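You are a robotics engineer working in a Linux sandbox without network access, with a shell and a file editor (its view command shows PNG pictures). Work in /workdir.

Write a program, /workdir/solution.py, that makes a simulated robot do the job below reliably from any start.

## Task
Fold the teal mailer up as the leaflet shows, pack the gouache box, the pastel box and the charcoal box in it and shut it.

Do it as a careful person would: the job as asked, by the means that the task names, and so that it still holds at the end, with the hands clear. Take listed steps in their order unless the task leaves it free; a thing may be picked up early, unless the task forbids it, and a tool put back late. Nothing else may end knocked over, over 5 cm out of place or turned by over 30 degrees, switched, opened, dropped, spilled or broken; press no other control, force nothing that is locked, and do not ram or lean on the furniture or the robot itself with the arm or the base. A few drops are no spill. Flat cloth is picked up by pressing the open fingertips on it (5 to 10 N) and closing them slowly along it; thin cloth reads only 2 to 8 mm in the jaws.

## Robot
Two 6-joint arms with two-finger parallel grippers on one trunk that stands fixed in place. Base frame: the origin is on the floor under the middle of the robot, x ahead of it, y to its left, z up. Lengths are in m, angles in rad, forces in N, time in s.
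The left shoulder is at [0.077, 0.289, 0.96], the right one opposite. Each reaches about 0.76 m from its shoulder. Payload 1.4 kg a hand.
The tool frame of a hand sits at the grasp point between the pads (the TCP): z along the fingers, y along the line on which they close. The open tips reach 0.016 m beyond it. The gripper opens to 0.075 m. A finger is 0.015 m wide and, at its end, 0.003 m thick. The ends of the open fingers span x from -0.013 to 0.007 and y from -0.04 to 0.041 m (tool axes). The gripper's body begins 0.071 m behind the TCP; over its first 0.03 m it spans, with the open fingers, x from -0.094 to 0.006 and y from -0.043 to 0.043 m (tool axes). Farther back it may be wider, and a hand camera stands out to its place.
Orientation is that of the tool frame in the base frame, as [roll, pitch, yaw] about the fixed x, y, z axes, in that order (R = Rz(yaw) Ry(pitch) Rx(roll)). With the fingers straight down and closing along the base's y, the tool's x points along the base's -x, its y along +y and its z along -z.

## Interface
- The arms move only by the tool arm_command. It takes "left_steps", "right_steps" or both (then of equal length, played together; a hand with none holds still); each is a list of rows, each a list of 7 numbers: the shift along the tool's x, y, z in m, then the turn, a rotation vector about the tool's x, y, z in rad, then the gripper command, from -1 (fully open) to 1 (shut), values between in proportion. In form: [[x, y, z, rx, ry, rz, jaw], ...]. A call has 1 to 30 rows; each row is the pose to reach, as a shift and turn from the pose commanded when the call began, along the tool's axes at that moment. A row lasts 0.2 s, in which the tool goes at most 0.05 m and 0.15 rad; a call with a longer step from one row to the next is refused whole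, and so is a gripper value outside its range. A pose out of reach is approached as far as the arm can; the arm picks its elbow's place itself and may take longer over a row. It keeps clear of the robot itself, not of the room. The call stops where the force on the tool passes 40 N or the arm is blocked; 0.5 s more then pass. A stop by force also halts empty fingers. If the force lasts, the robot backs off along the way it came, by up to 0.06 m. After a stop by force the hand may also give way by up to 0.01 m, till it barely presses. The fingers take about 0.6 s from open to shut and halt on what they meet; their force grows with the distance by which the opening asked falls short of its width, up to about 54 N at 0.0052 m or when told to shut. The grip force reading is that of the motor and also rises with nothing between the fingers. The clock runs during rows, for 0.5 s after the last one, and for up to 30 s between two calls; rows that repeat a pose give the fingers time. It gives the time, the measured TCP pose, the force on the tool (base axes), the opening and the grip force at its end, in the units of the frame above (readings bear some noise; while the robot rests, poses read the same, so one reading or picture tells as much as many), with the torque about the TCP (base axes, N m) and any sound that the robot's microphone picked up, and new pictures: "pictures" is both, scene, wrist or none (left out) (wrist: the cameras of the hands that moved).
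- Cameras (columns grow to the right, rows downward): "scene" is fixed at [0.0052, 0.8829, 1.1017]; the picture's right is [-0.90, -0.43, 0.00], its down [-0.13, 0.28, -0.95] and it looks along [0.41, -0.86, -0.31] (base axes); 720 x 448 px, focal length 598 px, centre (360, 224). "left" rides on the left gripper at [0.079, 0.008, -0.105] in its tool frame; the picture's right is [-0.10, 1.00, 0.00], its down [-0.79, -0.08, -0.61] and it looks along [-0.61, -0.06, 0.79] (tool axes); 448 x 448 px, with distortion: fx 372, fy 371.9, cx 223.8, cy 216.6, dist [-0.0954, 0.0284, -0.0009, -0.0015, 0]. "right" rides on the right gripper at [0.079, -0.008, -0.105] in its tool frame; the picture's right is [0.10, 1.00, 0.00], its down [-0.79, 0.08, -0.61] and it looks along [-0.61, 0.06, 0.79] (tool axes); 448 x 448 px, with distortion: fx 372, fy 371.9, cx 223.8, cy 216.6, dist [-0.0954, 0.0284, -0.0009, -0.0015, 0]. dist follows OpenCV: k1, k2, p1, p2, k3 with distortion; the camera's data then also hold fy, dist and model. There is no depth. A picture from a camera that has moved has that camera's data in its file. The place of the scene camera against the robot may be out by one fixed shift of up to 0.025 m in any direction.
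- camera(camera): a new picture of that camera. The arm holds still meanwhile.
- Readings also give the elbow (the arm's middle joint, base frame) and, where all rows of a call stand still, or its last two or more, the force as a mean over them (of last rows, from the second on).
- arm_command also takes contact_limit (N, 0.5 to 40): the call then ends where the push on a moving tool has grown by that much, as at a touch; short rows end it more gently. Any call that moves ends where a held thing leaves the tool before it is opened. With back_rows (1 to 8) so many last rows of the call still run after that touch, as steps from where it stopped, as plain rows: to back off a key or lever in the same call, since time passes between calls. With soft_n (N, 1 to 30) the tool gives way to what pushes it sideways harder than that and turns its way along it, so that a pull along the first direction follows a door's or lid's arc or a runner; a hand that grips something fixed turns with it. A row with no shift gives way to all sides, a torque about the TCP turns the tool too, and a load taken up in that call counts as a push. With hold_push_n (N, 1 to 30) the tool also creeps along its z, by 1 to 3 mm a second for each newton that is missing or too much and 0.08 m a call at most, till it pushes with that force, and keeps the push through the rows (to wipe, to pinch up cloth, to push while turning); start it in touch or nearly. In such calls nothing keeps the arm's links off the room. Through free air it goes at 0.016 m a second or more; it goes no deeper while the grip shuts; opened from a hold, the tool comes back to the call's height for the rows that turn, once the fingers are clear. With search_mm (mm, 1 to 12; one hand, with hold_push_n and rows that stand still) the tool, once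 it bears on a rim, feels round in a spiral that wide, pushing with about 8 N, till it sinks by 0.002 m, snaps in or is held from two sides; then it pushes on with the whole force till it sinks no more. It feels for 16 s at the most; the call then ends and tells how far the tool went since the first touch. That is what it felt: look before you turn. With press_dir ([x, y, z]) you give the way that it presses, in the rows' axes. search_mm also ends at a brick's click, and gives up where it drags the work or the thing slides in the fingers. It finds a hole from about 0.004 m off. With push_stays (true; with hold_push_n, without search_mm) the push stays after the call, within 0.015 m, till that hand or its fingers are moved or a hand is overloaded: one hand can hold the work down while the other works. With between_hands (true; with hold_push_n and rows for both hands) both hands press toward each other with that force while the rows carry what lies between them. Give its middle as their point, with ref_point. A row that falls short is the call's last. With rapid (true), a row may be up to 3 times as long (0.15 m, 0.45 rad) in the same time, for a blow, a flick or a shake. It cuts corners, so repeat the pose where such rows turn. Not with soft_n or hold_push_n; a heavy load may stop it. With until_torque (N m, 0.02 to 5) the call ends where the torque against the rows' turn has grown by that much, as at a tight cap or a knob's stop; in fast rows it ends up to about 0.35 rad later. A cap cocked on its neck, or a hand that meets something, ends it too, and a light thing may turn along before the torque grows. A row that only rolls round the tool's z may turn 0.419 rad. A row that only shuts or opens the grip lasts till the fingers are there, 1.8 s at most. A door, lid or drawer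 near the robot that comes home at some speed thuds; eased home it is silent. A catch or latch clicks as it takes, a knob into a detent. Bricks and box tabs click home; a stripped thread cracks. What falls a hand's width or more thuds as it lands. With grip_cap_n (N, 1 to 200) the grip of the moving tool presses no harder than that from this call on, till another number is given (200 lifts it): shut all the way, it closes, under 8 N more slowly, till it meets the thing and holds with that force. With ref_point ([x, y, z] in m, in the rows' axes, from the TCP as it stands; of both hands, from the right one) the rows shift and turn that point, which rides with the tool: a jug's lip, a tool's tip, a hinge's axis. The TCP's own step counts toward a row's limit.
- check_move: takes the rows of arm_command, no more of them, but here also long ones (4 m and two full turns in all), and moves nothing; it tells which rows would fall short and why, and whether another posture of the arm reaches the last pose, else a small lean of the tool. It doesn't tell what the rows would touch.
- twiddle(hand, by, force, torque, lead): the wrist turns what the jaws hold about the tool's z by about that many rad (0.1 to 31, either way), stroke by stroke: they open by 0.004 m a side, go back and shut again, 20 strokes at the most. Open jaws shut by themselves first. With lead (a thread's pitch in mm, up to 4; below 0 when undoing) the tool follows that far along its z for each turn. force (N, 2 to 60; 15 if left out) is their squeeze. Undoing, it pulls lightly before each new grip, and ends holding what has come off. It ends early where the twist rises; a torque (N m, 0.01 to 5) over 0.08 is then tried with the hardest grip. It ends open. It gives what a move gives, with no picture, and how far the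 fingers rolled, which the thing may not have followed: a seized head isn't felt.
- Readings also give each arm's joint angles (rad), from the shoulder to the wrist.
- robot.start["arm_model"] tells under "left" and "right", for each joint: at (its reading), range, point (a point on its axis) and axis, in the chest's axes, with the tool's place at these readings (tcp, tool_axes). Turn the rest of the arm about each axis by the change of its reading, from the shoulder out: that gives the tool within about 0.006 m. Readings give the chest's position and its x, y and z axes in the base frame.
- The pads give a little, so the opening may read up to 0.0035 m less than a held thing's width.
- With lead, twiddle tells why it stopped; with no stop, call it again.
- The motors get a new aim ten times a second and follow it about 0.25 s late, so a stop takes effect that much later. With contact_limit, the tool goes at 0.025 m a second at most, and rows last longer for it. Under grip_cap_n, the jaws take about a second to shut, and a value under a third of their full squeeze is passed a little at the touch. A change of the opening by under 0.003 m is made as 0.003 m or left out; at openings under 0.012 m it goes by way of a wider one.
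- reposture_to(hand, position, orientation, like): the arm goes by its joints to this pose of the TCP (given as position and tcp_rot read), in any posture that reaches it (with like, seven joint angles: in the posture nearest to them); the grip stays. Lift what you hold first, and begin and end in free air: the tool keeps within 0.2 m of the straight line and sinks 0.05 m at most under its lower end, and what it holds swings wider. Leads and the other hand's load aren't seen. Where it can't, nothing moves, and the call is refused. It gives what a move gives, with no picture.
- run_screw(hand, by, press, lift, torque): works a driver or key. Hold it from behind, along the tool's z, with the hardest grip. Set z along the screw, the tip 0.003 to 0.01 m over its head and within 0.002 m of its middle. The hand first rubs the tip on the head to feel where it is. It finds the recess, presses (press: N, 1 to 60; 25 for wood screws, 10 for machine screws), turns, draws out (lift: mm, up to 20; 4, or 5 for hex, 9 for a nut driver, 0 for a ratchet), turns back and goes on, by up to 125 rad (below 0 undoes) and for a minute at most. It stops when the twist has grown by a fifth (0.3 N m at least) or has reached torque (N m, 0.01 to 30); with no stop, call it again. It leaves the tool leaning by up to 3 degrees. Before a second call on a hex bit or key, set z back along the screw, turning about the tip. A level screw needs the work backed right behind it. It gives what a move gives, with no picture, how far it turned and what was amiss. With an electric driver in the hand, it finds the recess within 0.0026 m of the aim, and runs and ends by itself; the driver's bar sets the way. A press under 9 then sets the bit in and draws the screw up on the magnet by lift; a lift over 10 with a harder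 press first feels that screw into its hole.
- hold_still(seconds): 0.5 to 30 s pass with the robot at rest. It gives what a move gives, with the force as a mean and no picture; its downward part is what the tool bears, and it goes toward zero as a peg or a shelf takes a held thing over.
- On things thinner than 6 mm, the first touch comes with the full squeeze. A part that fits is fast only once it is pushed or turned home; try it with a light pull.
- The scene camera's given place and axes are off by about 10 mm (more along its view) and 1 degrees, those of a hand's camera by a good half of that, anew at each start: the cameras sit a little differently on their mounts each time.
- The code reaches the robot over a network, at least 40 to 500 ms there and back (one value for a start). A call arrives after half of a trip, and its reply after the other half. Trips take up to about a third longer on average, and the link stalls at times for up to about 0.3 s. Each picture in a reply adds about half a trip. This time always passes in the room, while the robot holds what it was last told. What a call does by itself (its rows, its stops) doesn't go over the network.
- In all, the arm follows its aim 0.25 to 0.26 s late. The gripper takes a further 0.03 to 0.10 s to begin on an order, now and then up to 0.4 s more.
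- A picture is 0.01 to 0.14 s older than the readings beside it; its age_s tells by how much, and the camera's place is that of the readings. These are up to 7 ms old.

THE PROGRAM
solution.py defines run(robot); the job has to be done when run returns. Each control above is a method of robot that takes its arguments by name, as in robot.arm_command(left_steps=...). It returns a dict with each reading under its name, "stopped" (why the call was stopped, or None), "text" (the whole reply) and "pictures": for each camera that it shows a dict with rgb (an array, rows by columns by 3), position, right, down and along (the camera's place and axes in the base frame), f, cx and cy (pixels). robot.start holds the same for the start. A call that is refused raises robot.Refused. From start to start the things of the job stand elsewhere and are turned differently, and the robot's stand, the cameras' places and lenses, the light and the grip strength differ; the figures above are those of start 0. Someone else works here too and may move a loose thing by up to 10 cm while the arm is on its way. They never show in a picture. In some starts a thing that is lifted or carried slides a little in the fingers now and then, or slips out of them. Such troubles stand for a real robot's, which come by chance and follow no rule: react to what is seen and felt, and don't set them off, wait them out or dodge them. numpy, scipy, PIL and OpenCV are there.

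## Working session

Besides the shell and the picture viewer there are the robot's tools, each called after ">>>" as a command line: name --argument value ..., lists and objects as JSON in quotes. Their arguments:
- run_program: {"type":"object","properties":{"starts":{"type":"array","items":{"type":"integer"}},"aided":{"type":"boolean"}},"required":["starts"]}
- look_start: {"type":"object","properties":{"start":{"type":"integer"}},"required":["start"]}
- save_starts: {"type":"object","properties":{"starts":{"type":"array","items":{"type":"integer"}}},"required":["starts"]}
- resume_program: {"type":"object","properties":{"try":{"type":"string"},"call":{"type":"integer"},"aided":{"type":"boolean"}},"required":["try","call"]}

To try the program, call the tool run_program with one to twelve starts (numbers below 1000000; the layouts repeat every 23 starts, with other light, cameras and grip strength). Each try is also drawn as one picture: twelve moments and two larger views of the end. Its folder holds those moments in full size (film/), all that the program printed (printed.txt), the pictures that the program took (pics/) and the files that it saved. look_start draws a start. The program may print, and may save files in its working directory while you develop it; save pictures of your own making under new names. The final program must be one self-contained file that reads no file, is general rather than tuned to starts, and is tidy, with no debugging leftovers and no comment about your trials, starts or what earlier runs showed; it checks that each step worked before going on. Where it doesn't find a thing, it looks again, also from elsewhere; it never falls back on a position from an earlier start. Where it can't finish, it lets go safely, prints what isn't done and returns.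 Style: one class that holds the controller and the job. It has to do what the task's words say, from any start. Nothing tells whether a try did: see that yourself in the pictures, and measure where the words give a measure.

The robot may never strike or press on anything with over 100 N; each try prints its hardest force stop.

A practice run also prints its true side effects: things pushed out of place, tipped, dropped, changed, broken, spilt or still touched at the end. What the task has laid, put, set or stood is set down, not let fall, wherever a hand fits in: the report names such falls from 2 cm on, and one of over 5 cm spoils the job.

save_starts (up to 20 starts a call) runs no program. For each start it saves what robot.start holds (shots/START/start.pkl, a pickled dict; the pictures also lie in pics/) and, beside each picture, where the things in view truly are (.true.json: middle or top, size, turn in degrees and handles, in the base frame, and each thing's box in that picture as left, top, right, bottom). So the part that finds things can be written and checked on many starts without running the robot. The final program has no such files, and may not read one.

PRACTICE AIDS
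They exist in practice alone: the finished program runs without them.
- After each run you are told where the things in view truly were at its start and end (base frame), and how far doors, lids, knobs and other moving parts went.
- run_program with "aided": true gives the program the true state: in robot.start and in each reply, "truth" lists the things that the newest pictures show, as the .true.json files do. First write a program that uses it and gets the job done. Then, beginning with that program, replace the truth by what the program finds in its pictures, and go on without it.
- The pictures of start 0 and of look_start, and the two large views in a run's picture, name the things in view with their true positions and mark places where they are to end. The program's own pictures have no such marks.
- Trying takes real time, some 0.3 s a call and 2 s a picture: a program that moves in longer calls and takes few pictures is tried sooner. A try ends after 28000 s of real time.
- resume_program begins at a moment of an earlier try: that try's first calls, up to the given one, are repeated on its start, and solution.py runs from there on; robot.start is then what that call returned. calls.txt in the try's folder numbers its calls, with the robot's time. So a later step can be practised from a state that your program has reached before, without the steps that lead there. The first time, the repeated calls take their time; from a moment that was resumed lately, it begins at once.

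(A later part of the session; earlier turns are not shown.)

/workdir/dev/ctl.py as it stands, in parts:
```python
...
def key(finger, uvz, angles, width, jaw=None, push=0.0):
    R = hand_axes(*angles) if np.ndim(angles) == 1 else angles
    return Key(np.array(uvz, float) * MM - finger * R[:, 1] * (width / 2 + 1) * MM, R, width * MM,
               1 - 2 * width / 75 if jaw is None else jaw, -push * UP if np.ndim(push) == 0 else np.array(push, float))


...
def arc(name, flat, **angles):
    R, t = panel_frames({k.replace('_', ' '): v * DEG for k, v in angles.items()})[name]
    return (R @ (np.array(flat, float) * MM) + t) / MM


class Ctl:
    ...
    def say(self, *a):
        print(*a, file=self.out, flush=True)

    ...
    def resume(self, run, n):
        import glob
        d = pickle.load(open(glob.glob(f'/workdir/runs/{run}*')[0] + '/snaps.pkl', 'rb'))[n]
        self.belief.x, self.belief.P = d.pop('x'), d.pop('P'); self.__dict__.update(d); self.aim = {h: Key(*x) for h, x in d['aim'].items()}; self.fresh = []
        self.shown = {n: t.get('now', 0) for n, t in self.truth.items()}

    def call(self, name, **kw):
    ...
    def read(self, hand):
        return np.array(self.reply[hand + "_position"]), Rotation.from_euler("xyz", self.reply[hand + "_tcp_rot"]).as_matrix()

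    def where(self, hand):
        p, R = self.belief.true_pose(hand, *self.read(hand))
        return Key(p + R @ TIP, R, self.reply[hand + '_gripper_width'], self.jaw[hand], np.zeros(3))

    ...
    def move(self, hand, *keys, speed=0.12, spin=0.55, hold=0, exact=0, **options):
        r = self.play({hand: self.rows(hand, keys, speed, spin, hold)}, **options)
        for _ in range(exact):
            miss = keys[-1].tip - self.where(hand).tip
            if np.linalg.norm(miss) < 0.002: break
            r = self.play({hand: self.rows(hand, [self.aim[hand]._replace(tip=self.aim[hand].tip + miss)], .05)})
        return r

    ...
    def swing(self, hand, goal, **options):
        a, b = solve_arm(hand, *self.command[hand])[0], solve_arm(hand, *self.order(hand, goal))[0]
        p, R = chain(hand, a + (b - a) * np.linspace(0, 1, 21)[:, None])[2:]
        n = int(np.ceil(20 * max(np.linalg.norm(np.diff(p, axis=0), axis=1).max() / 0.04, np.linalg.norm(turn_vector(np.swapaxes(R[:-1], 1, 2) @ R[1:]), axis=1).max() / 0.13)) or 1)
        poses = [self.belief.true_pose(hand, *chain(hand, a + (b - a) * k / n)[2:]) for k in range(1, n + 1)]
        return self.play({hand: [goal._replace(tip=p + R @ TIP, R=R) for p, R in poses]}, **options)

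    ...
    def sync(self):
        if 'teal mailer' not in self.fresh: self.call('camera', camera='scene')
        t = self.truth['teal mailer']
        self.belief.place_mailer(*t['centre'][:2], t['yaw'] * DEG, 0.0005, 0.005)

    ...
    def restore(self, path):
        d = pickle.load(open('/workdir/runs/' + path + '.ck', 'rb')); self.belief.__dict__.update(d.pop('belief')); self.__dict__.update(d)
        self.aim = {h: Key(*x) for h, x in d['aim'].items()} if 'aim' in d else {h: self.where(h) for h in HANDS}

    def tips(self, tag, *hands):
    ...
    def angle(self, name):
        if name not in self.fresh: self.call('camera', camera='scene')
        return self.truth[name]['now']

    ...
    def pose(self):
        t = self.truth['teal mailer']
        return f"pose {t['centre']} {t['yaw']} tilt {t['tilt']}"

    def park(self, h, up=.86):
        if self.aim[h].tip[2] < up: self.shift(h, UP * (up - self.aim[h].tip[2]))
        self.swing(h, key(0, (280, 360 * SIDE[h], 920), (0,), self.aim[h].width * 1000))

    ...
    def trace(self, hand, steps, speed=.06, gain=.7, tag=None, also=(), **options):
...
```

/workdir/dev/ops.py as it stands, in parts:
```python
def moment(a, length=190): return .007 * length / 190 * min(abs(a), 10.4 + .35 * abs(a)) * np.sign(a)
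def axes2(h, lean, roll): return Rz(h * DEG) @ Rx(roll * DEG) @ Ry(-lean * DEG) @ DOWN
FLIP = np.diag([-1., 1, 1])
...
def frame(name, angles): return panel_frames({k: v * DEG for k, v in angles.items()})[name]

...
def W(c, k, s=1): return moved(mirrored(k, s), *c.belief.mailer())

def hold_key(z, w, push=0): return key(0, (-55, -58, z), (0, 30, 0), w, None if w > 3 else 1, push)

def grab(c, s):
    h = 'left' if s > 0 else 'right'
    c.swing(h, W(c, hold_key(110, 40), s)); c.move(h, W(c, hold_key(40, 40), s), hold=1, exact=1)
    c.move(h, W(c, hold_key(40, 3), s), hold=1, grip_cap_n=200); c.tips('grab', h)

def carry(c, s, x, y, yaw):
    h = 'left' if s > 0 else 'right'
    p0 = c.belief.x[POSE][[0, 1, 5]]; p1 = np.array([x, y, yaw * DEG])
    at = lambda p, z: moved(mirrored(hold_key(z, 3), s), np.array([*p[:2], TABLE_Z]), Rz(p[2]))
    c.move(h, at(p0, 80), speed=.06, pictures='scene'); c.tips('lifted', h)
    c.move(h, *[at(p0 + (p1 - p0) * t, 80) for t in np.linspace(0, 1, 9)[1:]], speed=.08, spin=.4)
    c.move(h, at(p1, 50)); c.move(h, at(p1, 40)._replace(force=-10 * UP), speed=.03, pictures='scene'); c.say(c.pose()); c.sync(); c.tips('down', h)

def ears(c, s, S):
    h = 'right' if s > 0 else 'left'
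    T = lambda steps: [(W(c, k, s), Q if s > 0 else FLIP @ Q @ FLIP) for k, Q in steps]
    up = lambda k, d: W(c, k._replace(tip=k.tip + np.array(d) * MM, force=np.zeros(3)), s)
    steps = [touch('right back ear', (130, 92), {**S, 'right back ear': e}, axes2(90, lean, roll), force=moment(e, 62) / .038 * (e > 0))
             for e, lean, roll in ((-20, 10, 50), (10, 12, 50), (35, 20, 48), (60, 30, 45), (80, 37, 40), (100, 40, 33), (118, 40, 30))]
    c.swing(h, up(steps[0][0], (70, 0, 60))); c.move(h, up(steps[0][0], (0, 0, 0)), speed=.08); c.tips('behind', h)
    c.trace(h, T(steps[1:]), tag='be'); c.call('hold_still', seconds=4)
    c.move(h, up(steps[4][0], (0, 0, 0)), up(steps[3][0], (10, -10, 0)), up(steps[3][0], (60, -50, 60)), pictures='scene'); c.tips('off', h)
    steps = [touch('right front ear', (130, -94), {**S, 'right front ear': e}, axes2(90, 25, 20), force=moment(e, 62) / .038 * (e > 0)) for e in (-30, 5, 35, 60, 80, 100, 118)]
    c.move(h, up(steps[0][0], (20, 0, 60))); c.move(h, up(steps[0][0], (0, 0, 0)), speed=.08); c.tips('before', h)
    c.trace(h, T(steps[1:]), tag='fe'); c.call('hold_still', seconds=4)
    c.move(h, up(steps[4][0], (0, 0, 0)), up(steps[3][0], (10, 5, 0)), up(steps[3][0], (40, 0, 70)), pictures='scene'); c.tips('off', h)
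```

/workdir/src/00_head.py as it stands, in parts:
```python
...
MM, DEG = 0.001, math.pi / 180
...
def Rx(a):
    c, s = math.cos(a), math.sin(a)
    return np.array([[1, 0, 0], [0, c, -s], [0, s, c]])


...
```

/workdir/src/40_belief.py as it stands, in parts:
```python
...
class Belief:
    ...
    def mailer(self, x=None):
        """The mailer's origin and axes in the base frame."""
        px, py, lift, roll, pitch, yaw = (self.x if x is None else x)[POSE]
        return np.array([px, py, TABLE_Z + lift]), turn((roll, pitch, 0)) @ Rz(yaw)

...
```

>>> resume_program --try "034_start1" --call 211 --aided true

```text
start 1: the program ran to its end; ended at 523 s after 32 calls; force stops 0; side effects: gift box front is still touched; picture: runs/036_start1/film.png
truly, at the start (base frame, m): teal mailer middle [0.419, 0.068, 0.741], turned -85.0 degrees; gouache box middle [0.509, -0.245, 0.748], turned -118.0 degrees; teal mailer inside top [0.423, 0.069, 0.743], turned -85.0 degrees; pastel box middle [0.284, -0.202, 0.748], turned 100.0 degrees; charcoal box middle [0.386, -0.265, 0.748], turned -82.0 degrees; teal mailer front wall middle [0.328, 0.06, 0.741], turned to 0.0 degrees (shut 90.0, open 0.0); teal mailer right inner wall middle [0.439, -0.136, 0.741], turned to 0.0 degrees (shut 90.0, open 0.0); teal mailer right front ear middle [0.34, -0.061, 0.741], turned to -0.0 degrees (shut 90.0, open 0.0); teal mailer right wall top middle [0.435, -0.1, 0.741], turned to 0.0 degrees (shut 90.0, open 0.0); teal mailer left front ear middle [0.317, 0.18, 0.741], turned to -0.0 degrees (shut 90.0, open 0.0); teal mailer right outer wall middle [0.432, -0.063, 0.741], turned to -0.0 degrees (shut 90.0, open 0.0); teal mailer left outer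 wall middle [0.407, 0.2, 0.741], turned to -0.0 degrees (shut 90.0, open 0.0); teal mailer right back ear middle [0.522, -0.044, 0.741], turned to 0.0 degrees (shut 90.0, open 0.0); teal mailer left wall top middle [0.404, 0.236, 0.741], turned to 0.0 degrees (shut 90.0, open 0.0); teal mailer back wall middle [0.512, 0.077, 0.741], turned to -0.0 degrees (shut 90.0, open 0.0); leaflet middle [0.694, -0.328, 0.873], turned -90.0 degrees
truly, at the end (base frame, m): teal mailer middle [0.445, 0.124, 0.742], turned -89.0 degrees; gouache box middle [0.509, -0.245, 0.748], turned -118.0 degrees; teal mailer inside top [0.449, 0.124, 0.743], turned -89.0 degrees; pastel box middle [0.284, -0.202, 0.748], turned 100.0 degrees; charcoal box middle [0.386, -0.265, 0.748], turned -82.0 degrees; teal mailer front wall middle [0.387, 0.123, 0.775], turned to 91.2 degrees (shut 90.0, open 0.0); teal mailer left front ear middle [0.379, 0.243, 0.774], turned to -13.1 degrees (shut 90.0, open 0.0); teal mailer right front ear middle [0.413, 0.018, 0.773], turned to 67.3 degrees (shut 90.0, open 0.0); teal mailer left outer wall middle [0.443, 0.256, 0.742], turned to 0.1 degrees (shut 90.0, open 0.0); teal mailer right wall top middle [0.448, -0.045, 0.742], turned to -0.1 degrees (shut 90.0, open 0.0); teal mailer right outer wall middle [0.447, -0.008, 0.742], turned to 0.5 degrees (shut 90.0, open 0.0); teal mailer right inner wall middle [0.448, -0.081, 0.742], turned to -0.1 degrees (shut 90.0, open 0.0); teal mailer right back ear middle [0.496, 0.021, 0.781], turned to 71.3 degrees (shut 90.0, open 0.0); teal mailer left wall top middle [0.443, 0.293, 0.742], turned to -0.2 degrees (shut 90.0, open 0.0); teal mailer back wall middle [0.518, 0.125, 0.772], turned to 66.1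 degrees (shut 90.0, open 0.0); teal mailer left back ear middle [0.516, 0.246, 0.771], turned to -0.8 degrees (shut 90.0, open 0.0)
truly, parts that move: teal mailer front wall turns from 90 (shut) to 0 (open) degrees: 0 at the start, 0 to 92.9 on the way, 91.2 at the end; teal mailer right inner wall turns from 90 (shut) to 0 (open) degrees: 0 at the start, -0.1 to 0 on the way, -0.1 at the end; teal mailer right front ear turns from 90 (shut) to 0 (open) degrees: -0 at the start, -13.1 to 117.4 on the way, 67.3 at the end; teal mailer right wall top turns from 90 (shut) to 0 (open) degrees: 0 at the start, -0.1 to 0 on the way, -0.1 at the end; teal mailer left front ear turns from 90 (shut) to 0 (open) degrees: -0 at the start, -13.1 to -0 on the way, -13.1 at the end; teal mailer right outer wall turns from 90 (shut) to 0 (open) degrees: -0 at the start, -0 to 0.6 on the way, 0.5 at the end; teal mailer left outer wall turns from 90 (shut) to 0 (open) degrees: -0 at the start, -0 to 0.1 on the way, 0.1 at the end; teal mailer right back ear turns from 90 (shut) to 0 (open) degrees: 0 at the start, -0.9 to 124.1 on the way, 71.3 at the end
```

```bash
cd /workdir; cat $(ls -d runs/* | tail -1)/log.txt
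```

```text
[(95, 'front'), (46, 'front')]
route left 5 42
grab #218 l:-55,-56,40 A-0,30,0 w2.3 g57 F-0,2,0 | 0,2,1 y0 t0 fw=90 
lifted #219 l:-56,-55,76 A-0,30,1 w2.3 g57 F1,-0,-2 | -1,2,19 y0 t17 bw=74 fw=73 
pose [0.445, 0.123, 0.741] -89.0 tilt 0
down #223 l:-56,-59,38 A-0,29,-2 w2.5 g57 F1,-2,8 | 0,0,1 y0 t0 bw=72 fw=91 
behind #225 r:124,92,30 A82,6,50 w0.0 g40 F1,-4,2 | 0,0,2 y0 t0 
be1 m[-2.  4. -1.] x[0. 0. 0.] #227 r:126,45,33 A75,12,50 w0.0 g40 F-0,8,-4 | 0,0,2 y0 t0 bw=86 rbe=26 
be3 m[ 0. -2. -5.] x[ 1.  1. -0.] #229 r:100,31,42 A64,27,48 w0.0 g40 F0,3,-5 | 0,0,3 y0 t2 bw=84 fw=93 rbe=79 
be5 m[ -5. -18. -12.] x[ 1.  2. -2.] #231 r:69,36,57 A66,34,41 w0.0 g40 F2,-3,2 | 0,0,2 y0 t0 bw=66 fw=91 rbe=124 
off #233 r:174,-12,97 A68,21,49 w0.0 g41 F-1,3,-1 | 0,0,2 y0 t0 rbe=71 
before #235 r:115,-96,37 A81,24,22 w0.0 g40 F2,-2,2 | 0,0,2 y0 t0 
fe1 m[ 1.  1. -0.] x[0. 1. 0.] #237 r:129,-51,38 A81,23,22 w0.0 g41 F2,-4,1 | -1,0,1 y0 t0 rfe=33 
fe3 m[-2.  4. -4.] x[ 0.  0. -0.] #239 r:101,-24,41 A81,24,23 w0.0 g40 F3,-1,1 | -1,0,2 y0 t0 rfe=81 
fe5 m[-1.  2. -3.] x[ 0.  1. -1.] #241 r:79,-28,40 A81,23,23 w0.0 g40 F6,-8,3 | -1,0,2 y0 t0 rfe=117 
off #243 r:160,-34,103 A81,23,22 w0.0 g41 F-1,0,-1 | -1,0,2 y0 t0 rfe=67 
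pose [0.445, 0.124, 0.742] -89.0 tilt 0
```

```bash
cd /workdir
cat >> dev/ops.py <<'E'

def side(c, s, S):
    h, g = ('right', 'left') if s > 0 else ('left', 'right')
    T = lambda steps: [(W(c, k, s), Q if s > 0 else FLIP @ Q @ FLIP) for k, Q in steps]
    K = lambda u, z, w=0, lean=0, roll=50, f=1, push=0: W(c, key(f, (u, -15, z), axes2(90, lean, roll), w, None if w else .97, push), s)
    c.swing(h, K(262, 45)); c.move(h, K(262, 7), speed=.06)
    c.move(g, W(c, hold_key(78, 3), s), speed=.06, pictures='scene'); c.tips('lift', g, h)
    c.move(h, K(225, 8), K(213, 14), speed=.06)
    c.move(g, W(c, hold_key(40, 3, 12), s), speed=.05, pictures='scene'); c.tips('down', g, h)
    steps = []
    for phi, tau, w, lean, roll in ((20, 8, 0, 0, 50), (35, 10, 25, 0, 50), (50, 12, 45, 0, 50), (70, 15, 55, 8, 50), (85, 20, 60, 15, 48), (90, 28, 60, 18, 46), (90, 37, 60, 20, 42), (90, 47.5, 58, 22, 35), (90, 60, 46, 22, 22), (90, 72.5, 32, 22, 10), (90, 83, 17, 22, 2)):
        A = {**S, 'right outer': phi, 'right top': tau, 'right inner': tau}; R = axes2(90, lean, roll); Q = frame('right inner', A)[0]
        k = key(1, arc('right inner', (210, -15, -1.5), **A), R, w, None if w else .97, Q[:, 2] * moment(tau, 111) / .042 * (phi < 90 or tau < 40))
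        steps.append((k, np.eye(3)))
    for k, Q in T(steps):
        c.move(h, k, speed=.06, pictures='scene'); c.tips(f'm{((k.tip - c.where(h).tip) @ c.belief.mailer()[1] / MM).round()}', h)
    c.move(h, K(94.5, 28, 11, 22, 0, 0)._replace(jaw=1), hold=3, pictures='scene'); c.tips('squeeze', h)
    c.move(h, K(94.5, 28, 30, 22, 0, 0), hold=2, pictures='scene'); c.tips('open', h)
E
cat > dev/e26.py <<'E'
def exp(c):
    c.resume('036', 243); c.S = S = {'front': 90, 'back': 70, 'tuck': 14, 'right back ear': 70, 'right front ear': 67}
    side(c, 1, S); c.say(c.pose())
E
./mk dev/ops.py dev/plan.py dev/e26.py
```

```text
(no output)
```

>>> resume_program --try "036_start1" --call 243 --aided true

```text
start 1: the program ran to its end; ended at 551 s after 18 calls; force stops 0; side effects: gift box front is still touched; gift box right front ear is still touched; picture: runs/037_start1/film.png
truly, at the start (base frame, m): teal mailer middle [0.419, 0.068, 0.741], turned -85.0 degrees; gouache box middle [0.509, -0.245, 0.748], turned -118.0 degrees; teal mailer inside top [0.423, 0.069, 0.743], turned -85.0 degrees; pastel box middle [0.284, -0.202, 0.748], turned 100.0 degrees; charcoal box middle [0.386, -0.265, 0.748], turned -82.0 degrees; teal mailer front wall middle [0.328, 0.06, 0.741], turned to 0.0 degrees (shut 90.0, open 0.0); teal mailer right inner wall middle [0.439, -0.136, 0.741], turned to 0.0 degrees (shut 90.0, open 0.0); teal mailer right front ear middle [0.34, -0.061, 0.741], turned to -0.0 degrees (shut 90.0, open 0.0); teal mailer right wall top middle [0.435, -0.1, 0.741], turned to 0.0 degrees (shut 90.0, open 0.0); teal mailer left front ear middle [0.317, 0.18, 0.741], turned to -0.0 degrees (shut 90.0, open 0.0); teal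 mailer right outer wall middle [0.432, -0.063, 0.741], turned to -0.0 degrees (shut 90.0, open 0.0); teal mailer left outer wall middle [0.407, 0.2, 0.741], turned to -0.0 degrees (shut 90.0, open 0.0); teal mailer right back ear middle [0.522, -0.044, 0.741], turned to 0.0 degrees (shut 90.0, open 0.0); teal mailer left wall top middle [0.404, 0.236, 0.741], turned to 0.0 degrees (shut 90.0, open 0.0); teal mailer back wall middle [0.512, 0.077, 0.741], turned to -0.0 degrees (shut 90.0, open 0.0); leaflet middle [0.694, -0.328, 0.873], turned -90.0 degrees
truly, at the end (base frame, m): teal mailer middle [0.436, 0.132, 0.742], turned -88.0 degrees; gouache box middle [0.509, -0.245, 0.748], turned -118.0 degrees; teal mailer inside top [0.44, 0.132, 0.743], turned -88.0 degrees; pastel box middle [0.284, -0.202, 0.748], turned 100.0 degrees; charcoal box middle [0.386, -0.265, 0.748], turned -82.0 degrees; teal mailer right front ear middle [0.407, 0.028, 0.773], turned to 71.8 degrees (shut 90.0, open 0.0); teal mailer right back ear middle [0.489, 0.031, 0.781], turned to 71.4 degrees (shut 90.0, open 0.0); teal mailer front wall middle [0.378, 0.13, 0.775], turned to 92.0 degrees (shut 90.0, open 0.0); teal mailer right outer wall middle [0.441, 0.0, 0.742], turned to 0.0 degrees (shut 90.0, open 0.0); teal mailer left front ear middle [0.368, 0.25, 0.774], turned to -13.0 degrees (shut 90.0, open 0.0); teal mailer right inner wall middle [0.443, -0.039, 0.781], turned to 1.6 degrees (shut 90.0, open 0.0); teal mailer right wall top middle [0.442, -0.034, 0.745], turned to 80.6 degrees (shut 90.0, open 0.0); teal mailer left outer wall middle [0.431, 0.264, 0.742], turned to 0.4 degrees (shut 90.0, open 0.0); teal mailer back wall middle [0.508, 0.135, 0.772],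 turned to 66.7 degrees (shut 90.0, open 0.0); teal mailer right lid wing middle [0.549, 0.024, 0.856], turned to 0.1 degrees (shut 90.0, open 0.0); teal mailer left wall top middle [0.43, 0.301, 0.742], turned to -0.2 degrees (shut 90.0, open 0.0)
truly, parts that move: teal mailer front wall turns from 90 (shut) to 0 (open) degrees: 0 at the start, 0 to 92.9 on the way, 92 at the end; teal mailer right inner wall turns from 90 (shut) to 0 (open) degrees: 0 at the start, -0.1 to 14.2 on the way, 1.6 at the end; teal mailer right front ear turns from 90 (shut) to 0 (open) degrees: -0 at the start, -13.1 to 117.4 on the way, 71.8 at the end; teal mailer right wall top turns from 90 (shut) to 0 (open) degrees: 0 at the start, -0.1 to 140.7 on the way, 80.6 at the end; teal mailer left front ear turns from 90 (shut) to 0 (open) degrees: -0 at the start, -13.1 to -0 on the way, -13 at the end; teal mailer right outer wall turns from 90 (shut) to 0 (open) degrees: -0 at the start, -1 to 3.9 on the way, 0 at the end; teal mailer left outer wall turns from 90 (shut) to 0 (open) degrees: -0 at the start, -0 to 0.4 on the way, 0.4 at the end; teal mailer right back ear turns from 90 (shut) to 0 (open) degrees: 0 at the start, -0.9 to 124.1 on the way, 71.4 at the end
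```

```bash
cd /workdir; cat $(ls -d runs/* | tail -1)/log.txt
```

```text
lift #246 l:-58,-62,74 A0,30,-1 w2.3 g57 F1,-6,-1 r:263,-14,7 A90,0,50 w0.0 g40 F-0,-1,1 | -2,-6,19 y0 t17 fw=74 
down #248 l:-64,-69,38 A2,28,-3 w2.5 g57 F-1,1,14 r:218,-15,7 A90,-0,49 w0.0 g40 F1,-0,-0 | -10,-10,1 y1 t0 fw=92 riw=5 row=2 rwt=5 
m[-5. -0.  7.] #249 r:205,-15,39 A90,-0,49 w0.0 g40 F2,6,-5 | -10,-10,1 y1 t0 riw=14 row=3 rwt=22 
m[-3.  1. 10.] #250 r:L185,-16,64 R202,-16,44 A90,-0,49 w24.8 g0 F1,-2,-2 | -10,-10,1 y1 t0 rwt=46 
m[-2.  0.  5.] #251 r:L160,-15,89 R191,-15,53 A90,-0,49 w45.3 g0 F1,2,-2 | -10,-9,1 y1 t0 riw=9 rwt=43 
m[-2. -0.  4.] #252 r:L120,-15,104 R157,-15,61 A84,5,50 w55.4 g1 F0,3,-1 | -10,-9,1 y1 t0 riw=13 rwt=72 
m[-3.  0.  8.] #253 r:L87,-15,99 R128,-16,55 A79,9,48 w58.4 g0 F4,-4,1 | -10,-9,1 y1 t0 rwt=104 
m[-5.  1.  7.] #254 r:L71,-15,90 R114,-16,48 A77,12,46 w58.4 g0 F0,4,1 | -10,-9,1 y1 t0 rbe=72 riw=12 rwt=120 
m[-6.  1.  6.] #255 r:L64,-16,80 R110,-17,40 A76,14,42 w58.4 g0 F1,1,4 | -10,-9,1 y1 t0 rbe=78 rfe=75 row=0 rwt=128 
m[-4.  1.  0.] #256 r:L59,-16,72 R109,-16,38 A77,17,37 w58.4 g0 F5,-8,2 | -10,-9,1 y1 t0 rbe=80 rfe=78 rwt=132 
m[-2.  1. -1.] #257 r:L60,-16,57 R105,-16,38 A81,20,23 w46.5 g0 F7,-6,1 | -10,-9,1 y1 t0 rbe=82 rfe=79 riw=10 rwt=134 
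m[-2. -0. -3.] #258 r:L70,-15,44 R103,-15,38 A86,21,11 w31.7 g1 F4,-4,2 | -10,-9,1 y1 t0 rbe=83 rfe=80 rwt=137 
m[-1. -1. -4.] #259 r:L81,-14,38 R100,-15,37 A89,22,2 w17.0 g0 F5,-5,2 | -10,-9,1 y1 t0 rbe=84 rfe=82 rwt=139 
squeeze #260 r:93,-13,38 A90,24,-0 w4.4 g56 F-1,-2,5 | -10,-9,2 y1 t0 row=-1 rwt=141 
open #261 r:L74,-11,37 R105,-11,37 A89,23,1 w29.9 g0 F-0,-0,2 | -9,-9,2 y1 t0 rbe=71 rfe=72 riw=2 row=0 rwt=81 
pose [0.436, 0.132, 0.742] -88.0 tilt 0
```

```bash
cd /workdir
python3 - <<'E'
s=open('dev/ops.py').read()
s=s.replace("return .007 * length / 190 * min(abs(a), 10.4 + .35 * abs(a)) * np.sign(a)","return .008 * length / 190 * np.clip(a, -16, 16)")
s=s.replace("((-20, 10, 50), (10, 12, 50), (35, 20, 48), (60, 30, 45), (80, 37, 40), (100, 40, 33), (118, 40, 30))]","((-35, 10, 50), (5, 12, 50), (35, 20, 48), (60, 30, 45), (85, 37, 40), (105, 40, 33), (125, 42, 25), (142, 42, 15))]")
s=s.replace("c.move(h, up(steps[4][0], (0, 0, 0)), up(steps[3][0], (10, -10, 0)), up(steps[3][0], (60, -50, 60)), pictures='scene')","c.move(h, up(steps[6][0], (0, -5, 0)), up(steps[5][0], (0, -15, 10)), up(steps[4][0], (10, -25, 25)), up(steps[3][0], (60, -50, 60)), pictures='scene')")
s=s.replace("for e in (-30, 5, 35, 60, 80, 100, 118)]","for e in (-35, 5, 35, 60, 85, 105, 125, 148)]")
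s=s.replace("c.move(h, up(steps[4][0], (0, 0, 0)), up(steps[3][0], (10, 5, 0)), up(steps[3][0], (40, 0, 70)), pictures='scene')","c.move(h, *[up(steps[i][0], (0, 0, 0)) for i in (6, 5, 4)], up(steps[3][0], (10, 5, 0)), up(steps[3][0], (40, 0, 70)), pictures='scene')")
s+='''
def back_wall(c):
    R = lambda v, z, push=0, roll=55, u=28: c.K(0, (u, v, z), (0, 0, roll), 0, .97, push)
    L = lambda v, z, push=0, roll=-55, w=45, u=0: c.K(-1, (u, v, z), (0, 0, roll), w, None if w else .97, push)
    c.move('left', L(315, 5, roll=-42, w=0), speed=.03, hold=1, exact=1)
    c.move('left', L(288, 6, roll=-42, w=0), speed=.04)
    c.move('left', L(272, 46, roll=-48, w=0), L(268, 48), speed=.05)
    c.move('left', L(118, 48), speed=.06, pictures='scene'); c.tips('under', 'left')
    Q = lambda a: Rx(a * DEG)
    step = lambda v, a, more=0: (L(*arc('back', (0, v, -1.5), back=a)[1:], Q(a)[:, 2] * (moment(a) / (v - 59) / MM + 1.5 + more), w=45 if a < 100 else 20), Q(a))
    c.trace('left', [step(*x) for x in ((120, 48), (116, 60), (114, 75), (114, 90), (114, 105), (114, 120), (114, 134))], tag='b', also=['right'])
    c.move('right', R(-30, 45), R(-62, 58), R(-110, 62), R(-200, 70), speed=.1, pictures='scene'); c.tips('off', 'right', 'left')
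    c.trace('left', [step(114, 143, 3), step(114, 151, 6), step(114, 158, 8)], tag='b'); c.call('hold_still', seconds=5)
    B = lambda a: L(*arc('back', (0, 114, -1.5), back=a)[1:], w=20)
    c.move('left', *map(B, (140, 125, 110, 90, 70)), L(130, 60, w=20), L(190, 60, w=20), speed=.1, pictures='scene'); c.tips('back', 'left')
'''
open('dev/ops.py','w').write(s)
E
cat > dev/e27.py <<'E'
def exp(c):
    c.restore('032_start1/f'); back_wall(c); c.S = S = {'front': 88, 'back': c.angle('back wall'), 'tuck': 14}
    c.sync(); c.park('right')
    grab(c, 1); carry(c, 1, .45, .12, -90); S['back'] = c.angle('back wall')
    ears(c, 1, S); c.say(c.pose())
    S.update({'back': c.angle('back wall'), 'right back ear': 85, 'right front ear': 88}); c.sync()
    side(c, 1, S); c.say(c.pose())
E
./mk dev/ops.py dev/plan.py dev/e27.py
```

```text
(no output)
```

>>> resume_program --try "032_start1" --call 161 --aided true

```text
start 1: the program ran to its end; ended at 358 s after 29 calls; force stops 1, the hardest at 40 N; side effects: gift box front is still touched; box leaflet is still touched; picture: runs/038_start1/film.png
truly, at the start (base frame, m): teal mailer middle [0.419, 0.068, 0.741], turned -85.0 degrees; gouache box middle [0.509, -0.245, 0.748], turned -118.0 degrees; teal mailer inside top [0.423, 0.069, 0.743], turned -85.0 degrees; pastel box middle [0.284, -0.202, 0.748], turned 100.0 degrees; charcoal box middle [0.386, -0.265, 0.748], turned -82.0 degrees; teal mailer front wall middle [0.328, 0.06, 0.741], turned to 0.0 degrees (shut 90.0, open 0.0); teal mailer right inner wall middle [0.439, -0.136, 0.741], turned to 0.0 degrees (shut 90.0, open 0.0); teal mailer right front ear middle [0.34, -0.061, 0.741], turned to -0.0 degrees (shut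 90.0, open 0.0); teal mailer right wall top middle [0.435, -0.1, 0.741], turned to 0.0 degrees (shut 90.0, open 0.0); teal mailer left front ear middle [0.317, 0.18, 0.741], turned to -0.0 degrees (shut 90.0, open 0.0); teal mailer right outer wall middle [0.432, -0.063, 0.741], turned to -0.0 degrees (shut 90.0, open 0.0); teal mailer left outer wall middle [0.407, 0.2, 0.741], turned to -0.0 degrees (shut 90.0, open 0.0); teal mailer right back ear middle [0.522, -0.044, 0.741], turned to 0.0 degrees (shut 90.0, open 0.0); teal mailer left wall top middle [0.404, 0.236, 0.741], turned to 0.0 degrees (shut 90.0, open 0.0); teal mailer back wall middle [0.512, 0.077, 0.741], turned to -0.0 degrees (shut 90.0, open 0.0); leaflet middle [0.694, -0.328, 0.873], turned -90.0 degrees
truly, at the end (base frame, m): teal mailer middle [0.445, 0.125, 0.742], turned -89.0 degrees; gouache box middle [0.509, -0.245, 0.748], turned -118.0 degrees; teal mailer inside top [0.449, 0.125, 0.744], turned -89.0 degrees; pastel box middle [0.284, -0.202, 0.748], turned 100.0 degrees; charcoal box middle [0.386, -0.265, 0.748], turned -82.0 degrees; teal mailer front wall middle [0.387, 0.125, 0.776], turned to 90.8 degrees (shut 90.0, open 0.0); teal mailer left front ear middle [0.382, 0.246, 0.774], turned to -8.0 degrees (shut 90.0, open 0.0); teal mailer left outer wall middle [0.444, 0.257, 0.742], turned to 0.4 degrees (shut 90.0, open 0.0); teal mailer right lid wing middle [0.582, 0.015, 0.841], turned to 0.1 degrees (shut 90.0, open 0.0); teal mailer left wall top middle [0.443, 0.294, 0.742], turned to -0.1 degrees (shut 90.0, open 0.0); teal mailer back wall middle [0.525, 0.126, 0.769], turned to 52.9 degrees (shut 90.0, open 0.0); teal mailer left back ear middle [0.522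, 0.248, 0.767], turned to 0.0 degrees (shut 90.0, open 0.0); teal mailer right back ear middle [0.525, 0.005, 0.768], turned to 0.3 degrees (shut 90.0, open 0.0); teal mailer left inner wall middle [0.443, 0.33, 0.742], turned to 0.0 degrees (shut 90.0, open 0.0); teal mailer right front ear middle [0.385, 0.004, 0.775], turned to -8.0 degrees (shut 90.0, open 0.0); teal mailer right outer wall middle [0.447, -0.007, 0.743], turned to 0.6 degrees (shut 90.0, open 0.0)
truly, parts that move: teal mailer front wall turns from 90 (shut) to 0 (open) degrees: 0 at the start, 0 to 145.2 on the way, 90.8 at the end; teal mailer right inner wall turns from 90 (shut) to 0 (open) degrees: 0 at the start, 0 to 0 on the way, -0 at the end; teal mailer right front ear turns from 90 (shut) to 0 (open) degrees: -0 at the start, -20.1 to -0 on the way, -8 at the end; teal mailer right wall top turns from 90 (shut) to 0 (open) degrees: 0 at the start, -0.1 to 0 on the way, 0 at the end; teal mailer left front ear turns from 90 (shut) to 0 (open) degrees: -0 at the start, -19.8 to -0 on the way, -8 at the end; teal mailer right outer wall turns from 90 (shut) to 0 (open) degrees: -0 at the start, -0 to 0.8 on the way, 0.6 at the end; teal mailer left outer wall turns from 90 (shut) to 0 (open) degrees: -0 at the start, -0 to 0.4 on the way, 0.4 at the end; teal mailer right back ear turns from 90 (shut) to 0 (open) degrees: 0 at the start, 0 to 0.3 on the way, 0.3 at the end
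EXC
```

```bash
cd /workdir; cat $(ls -d runs/* | tail -1)/log.txt
```

```text
under #165 l:L1,150,5 R1,123,43 A0,0,-54 w44.4 g0 F1,2,-1 | 2,-1,1 y0 t0 bw=39 fw=144 lfe=-17 l=9 rfe=-18 tf=13 
b0 m[-1. -4. -4.] x[0. 0. 0.] #166 l:L0,128,12 R1,103,50 A1,-1,-57 w44.4 g0 F2,6,0 r:28,-15,31 A0,0,56 w0.0 g40 F-3,-3,10 | 2,-1,1 y0 t0 bw=49 l=2 
b2 m[-1.  2.  3.] x[ 0. -3.  0.] #168 l:L1,106,13 R1,79,51 A-0,-0,-55 w44.4 g0 F3,5,-1 r:28,-15,31 A0,0,56 w0.0 g40 F-4,-4,10 | 3,-2,1 y1 t0 bw=68 lfe=-20 l=1 rfe=-20 
b4 m[ 2. 15.  4.] x[-0. -2.  1.] #170 l:L-2,68,24 R-2,55,41 A1,-0,-52 w20.0 g0 F6,5,-4 r:28,-15,31 A0,0,56 w0.0 g41 F-4,-3,10 | 3,-2,1 y1 t0 bw=95 
b6 m[1. 5. 2.] x[0. 1. 1.] #172 l:L-1,41,23 R-1,27,41 A0,-0,-54 w20.2 g1 F2,6,1 r:28,-15,31 A0,0,56 w0.0 g40 F-2,-5,10 | 3,-2,1 y1 t0 bw=129 
off #173 r:27,-200,70 A-0,0,55 w0.0 g40 F0,1,0 l:L-1,33,26 R-2,21,44 A-1,0,-55 w20.2 g0 F-1,3,1 | 1,-59,2 y1 t0 bw=67 fw=86 rfe=-8 
b0 m[ 4. 10. -9.] x[0. 0. 0.] #174 l:L-4,32,6 R-4,19,24 A-0,0,-53 w20.2 g0 F3,-0,-2 | 1,-60,1 y1 t0 bw=61 
b2 m[ 3.  8. -3.] x[ 0.  1. -5.] #176 l:L-3,28,1 R-3,15,19 A1,-1,-53 w20.0 g0 F-4,5,7 | 1,-60,1 y1 t0 
back #178 l:L-0,203,43 R-0,190,61 A0,0,-55 w20.2 g0 F-4,-3,2 | 2,-62,2 y1 t0 bw=60 lfe=-8 
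route left 4 30
grab #184 l:-55,-58,39 A0,30,-0 w2.3 g57 F0,0,-1 | -1,1,2 y0 t0 fw=90 
lifted #185 l:-56,-56,75 A-0,30,1 w2.3 g57 F1,0,-1 | -3,1,20 y0 t17 bw=56 fw=72 
pose [0.444, 0.126, 0.741] -89.0 tilt 0
down #189 l:-52,-59,36 A0,29,-2 w2.3 g58 F-1,-1,7 | 0,0,1 y0 t0 bw=53 fw=91 
STOP 190 stopped in row 18 (right hand): the force on the tool passed its limit at 40 N (the readings are from after the stop); the commanded pose is now the measured one []
        ~~~^^^
  File "solution.py", line 831, in exp
    ears(c, 1, S); c.say(c.pose())
    ~~~~^^^^^^^^^
  File "solution.py", line 739, in ears
    c.swing(h, up(steps[0][0], (70, 0, 60))); c.move(h, up(steps[0][0], (0, 0, 0)), speed=.08); c.tips('behind', h)
                                              ~~~~~~^^^^^^^^^^^^^^^^^^^^^^^^^^^^^^^^^^^^^^^^^^
  File "solution.py", line 605, in move
    r = self.play({hand: self.rows(hand, keys, speed, spin, hold)}, **options)
  File "solution.py", line 569, in play
    poses = {h: [self.order(h, k) for k in rows] for h, rows in paths.items()}
                 ~~~~~~~~~~^^^^^^
  File "solution.py", line 563, in order
    if m < 0: raise RuntimeError(f'{hand} out of reach {q} {m}')
              ^^^^^^^^^^^^^^^^^^^^^^^^^^^^^^^^^^^^^^^^^^^^^^^^^^
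RuntimeError: right out of reach [ 0.229  1.487 -1.331 -0.796  0.67  -0.487] -0.023700532993344847
```

```bash
cd /workdir; ls; ls src dev tools; wc -l src/* dev/ctl.py dev/ops.py dev/plan.py dev/push.py tools/*.py; cat mk
```

```text
__pycache__
ck
dev
mk
pics
runs
shots
solution.py
src
start0
tools
view
dev:
base0.py
base1.py
ctl.py
e1.py
e10.py
e11.py
e12.py
e13.py
e14.py
e15.py
e16.py
e17.py
e18.py
e19.py
e2.py
e20.py
e21.py
e22.py
e23.py
e24.py
e25.py
e26.py
e27.py
e3.py
e4.py
e5.py
e6.py
e7.py
e8.py
e9.py
kin.py
ops.py
plan.py
push.py

src:
00_head.py
10_arm.py
20_card.py
30_view.py
40_belief.py

tools:
c1.py
c2.py
c3.py
d1.py
d2.py
d3.py
d4.py
d5.py
d6.py
design.py
draw.py
flat.py
geo0.py
hand1.py
k0.py
kp.py
lay.py
lg.py
lg2.py
lib.py
lib2.py
mont.py
pics.py
r0.py
r1.py
reach1.py
t1.py
tips.py
tips2.py
top.py
   50 src/00_head.py
  110 src/10_arm.py
   97 src/20_card.py
   82 src/30_view.py
  143 src/40_belief.py
  210 dev/ctl.py
   85 dev/ops.py
   48 dev/plan.py
   63 dev/push.py
   19 tools/c1.py
   42 tools/c2.py
   46 tools/c3.py
   10 tools/d1.py
   22 tools/d2.py
   27 tools/d3.py
   13 tools/d4.py
   11 tools/d5.py
   21 tools/d6.py
   67 tools/design.py
   13 tools/draw.py
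   44 tools/flat.py
   17 tools/geo0.py
   19 tools/hand1.py
   26 tools/k0.py
   13 tools/kp.py
   28 tools/lay.py
    8 tools/lg.py
   10 tools/lg2.py
   13 tools/lib.py
    7 tools/lib2.py
   15 tools/mont.py
   14 tools/pics.py
   20 tools/r0.py
   19 tools/r1.py
   20 tools/reach1.py
   20 tools/t1.py
   17 tools/tips.py
   28 tools/tips2.py
   18 tools/top.py
 1535 total
#!/bin/bash
# ./mk dev/exp.py : builds an experiment solution.py
cd /workdir
{ cat src/[0-4]*.py; echo "import pickle, traceback, sys; np.set_printoptions(precision=3, suppress=True, linewidth=200)"; cat dev/ctl.py "$@"; cat <<'F'

class _U(pickle.Unpickler):
    def find_class(self, m, n): return globals()[n] if n in ('Belief','View') else super().find_class(m, n)
def run(robot):
    c = Ctl(robot)
    try: exp(c)
    except Exception: c.say(traceback.format_exc()[-900:]); print('EXC')
    c.save()
F
} > solution.py; python3 -m py_compile solution.py
```

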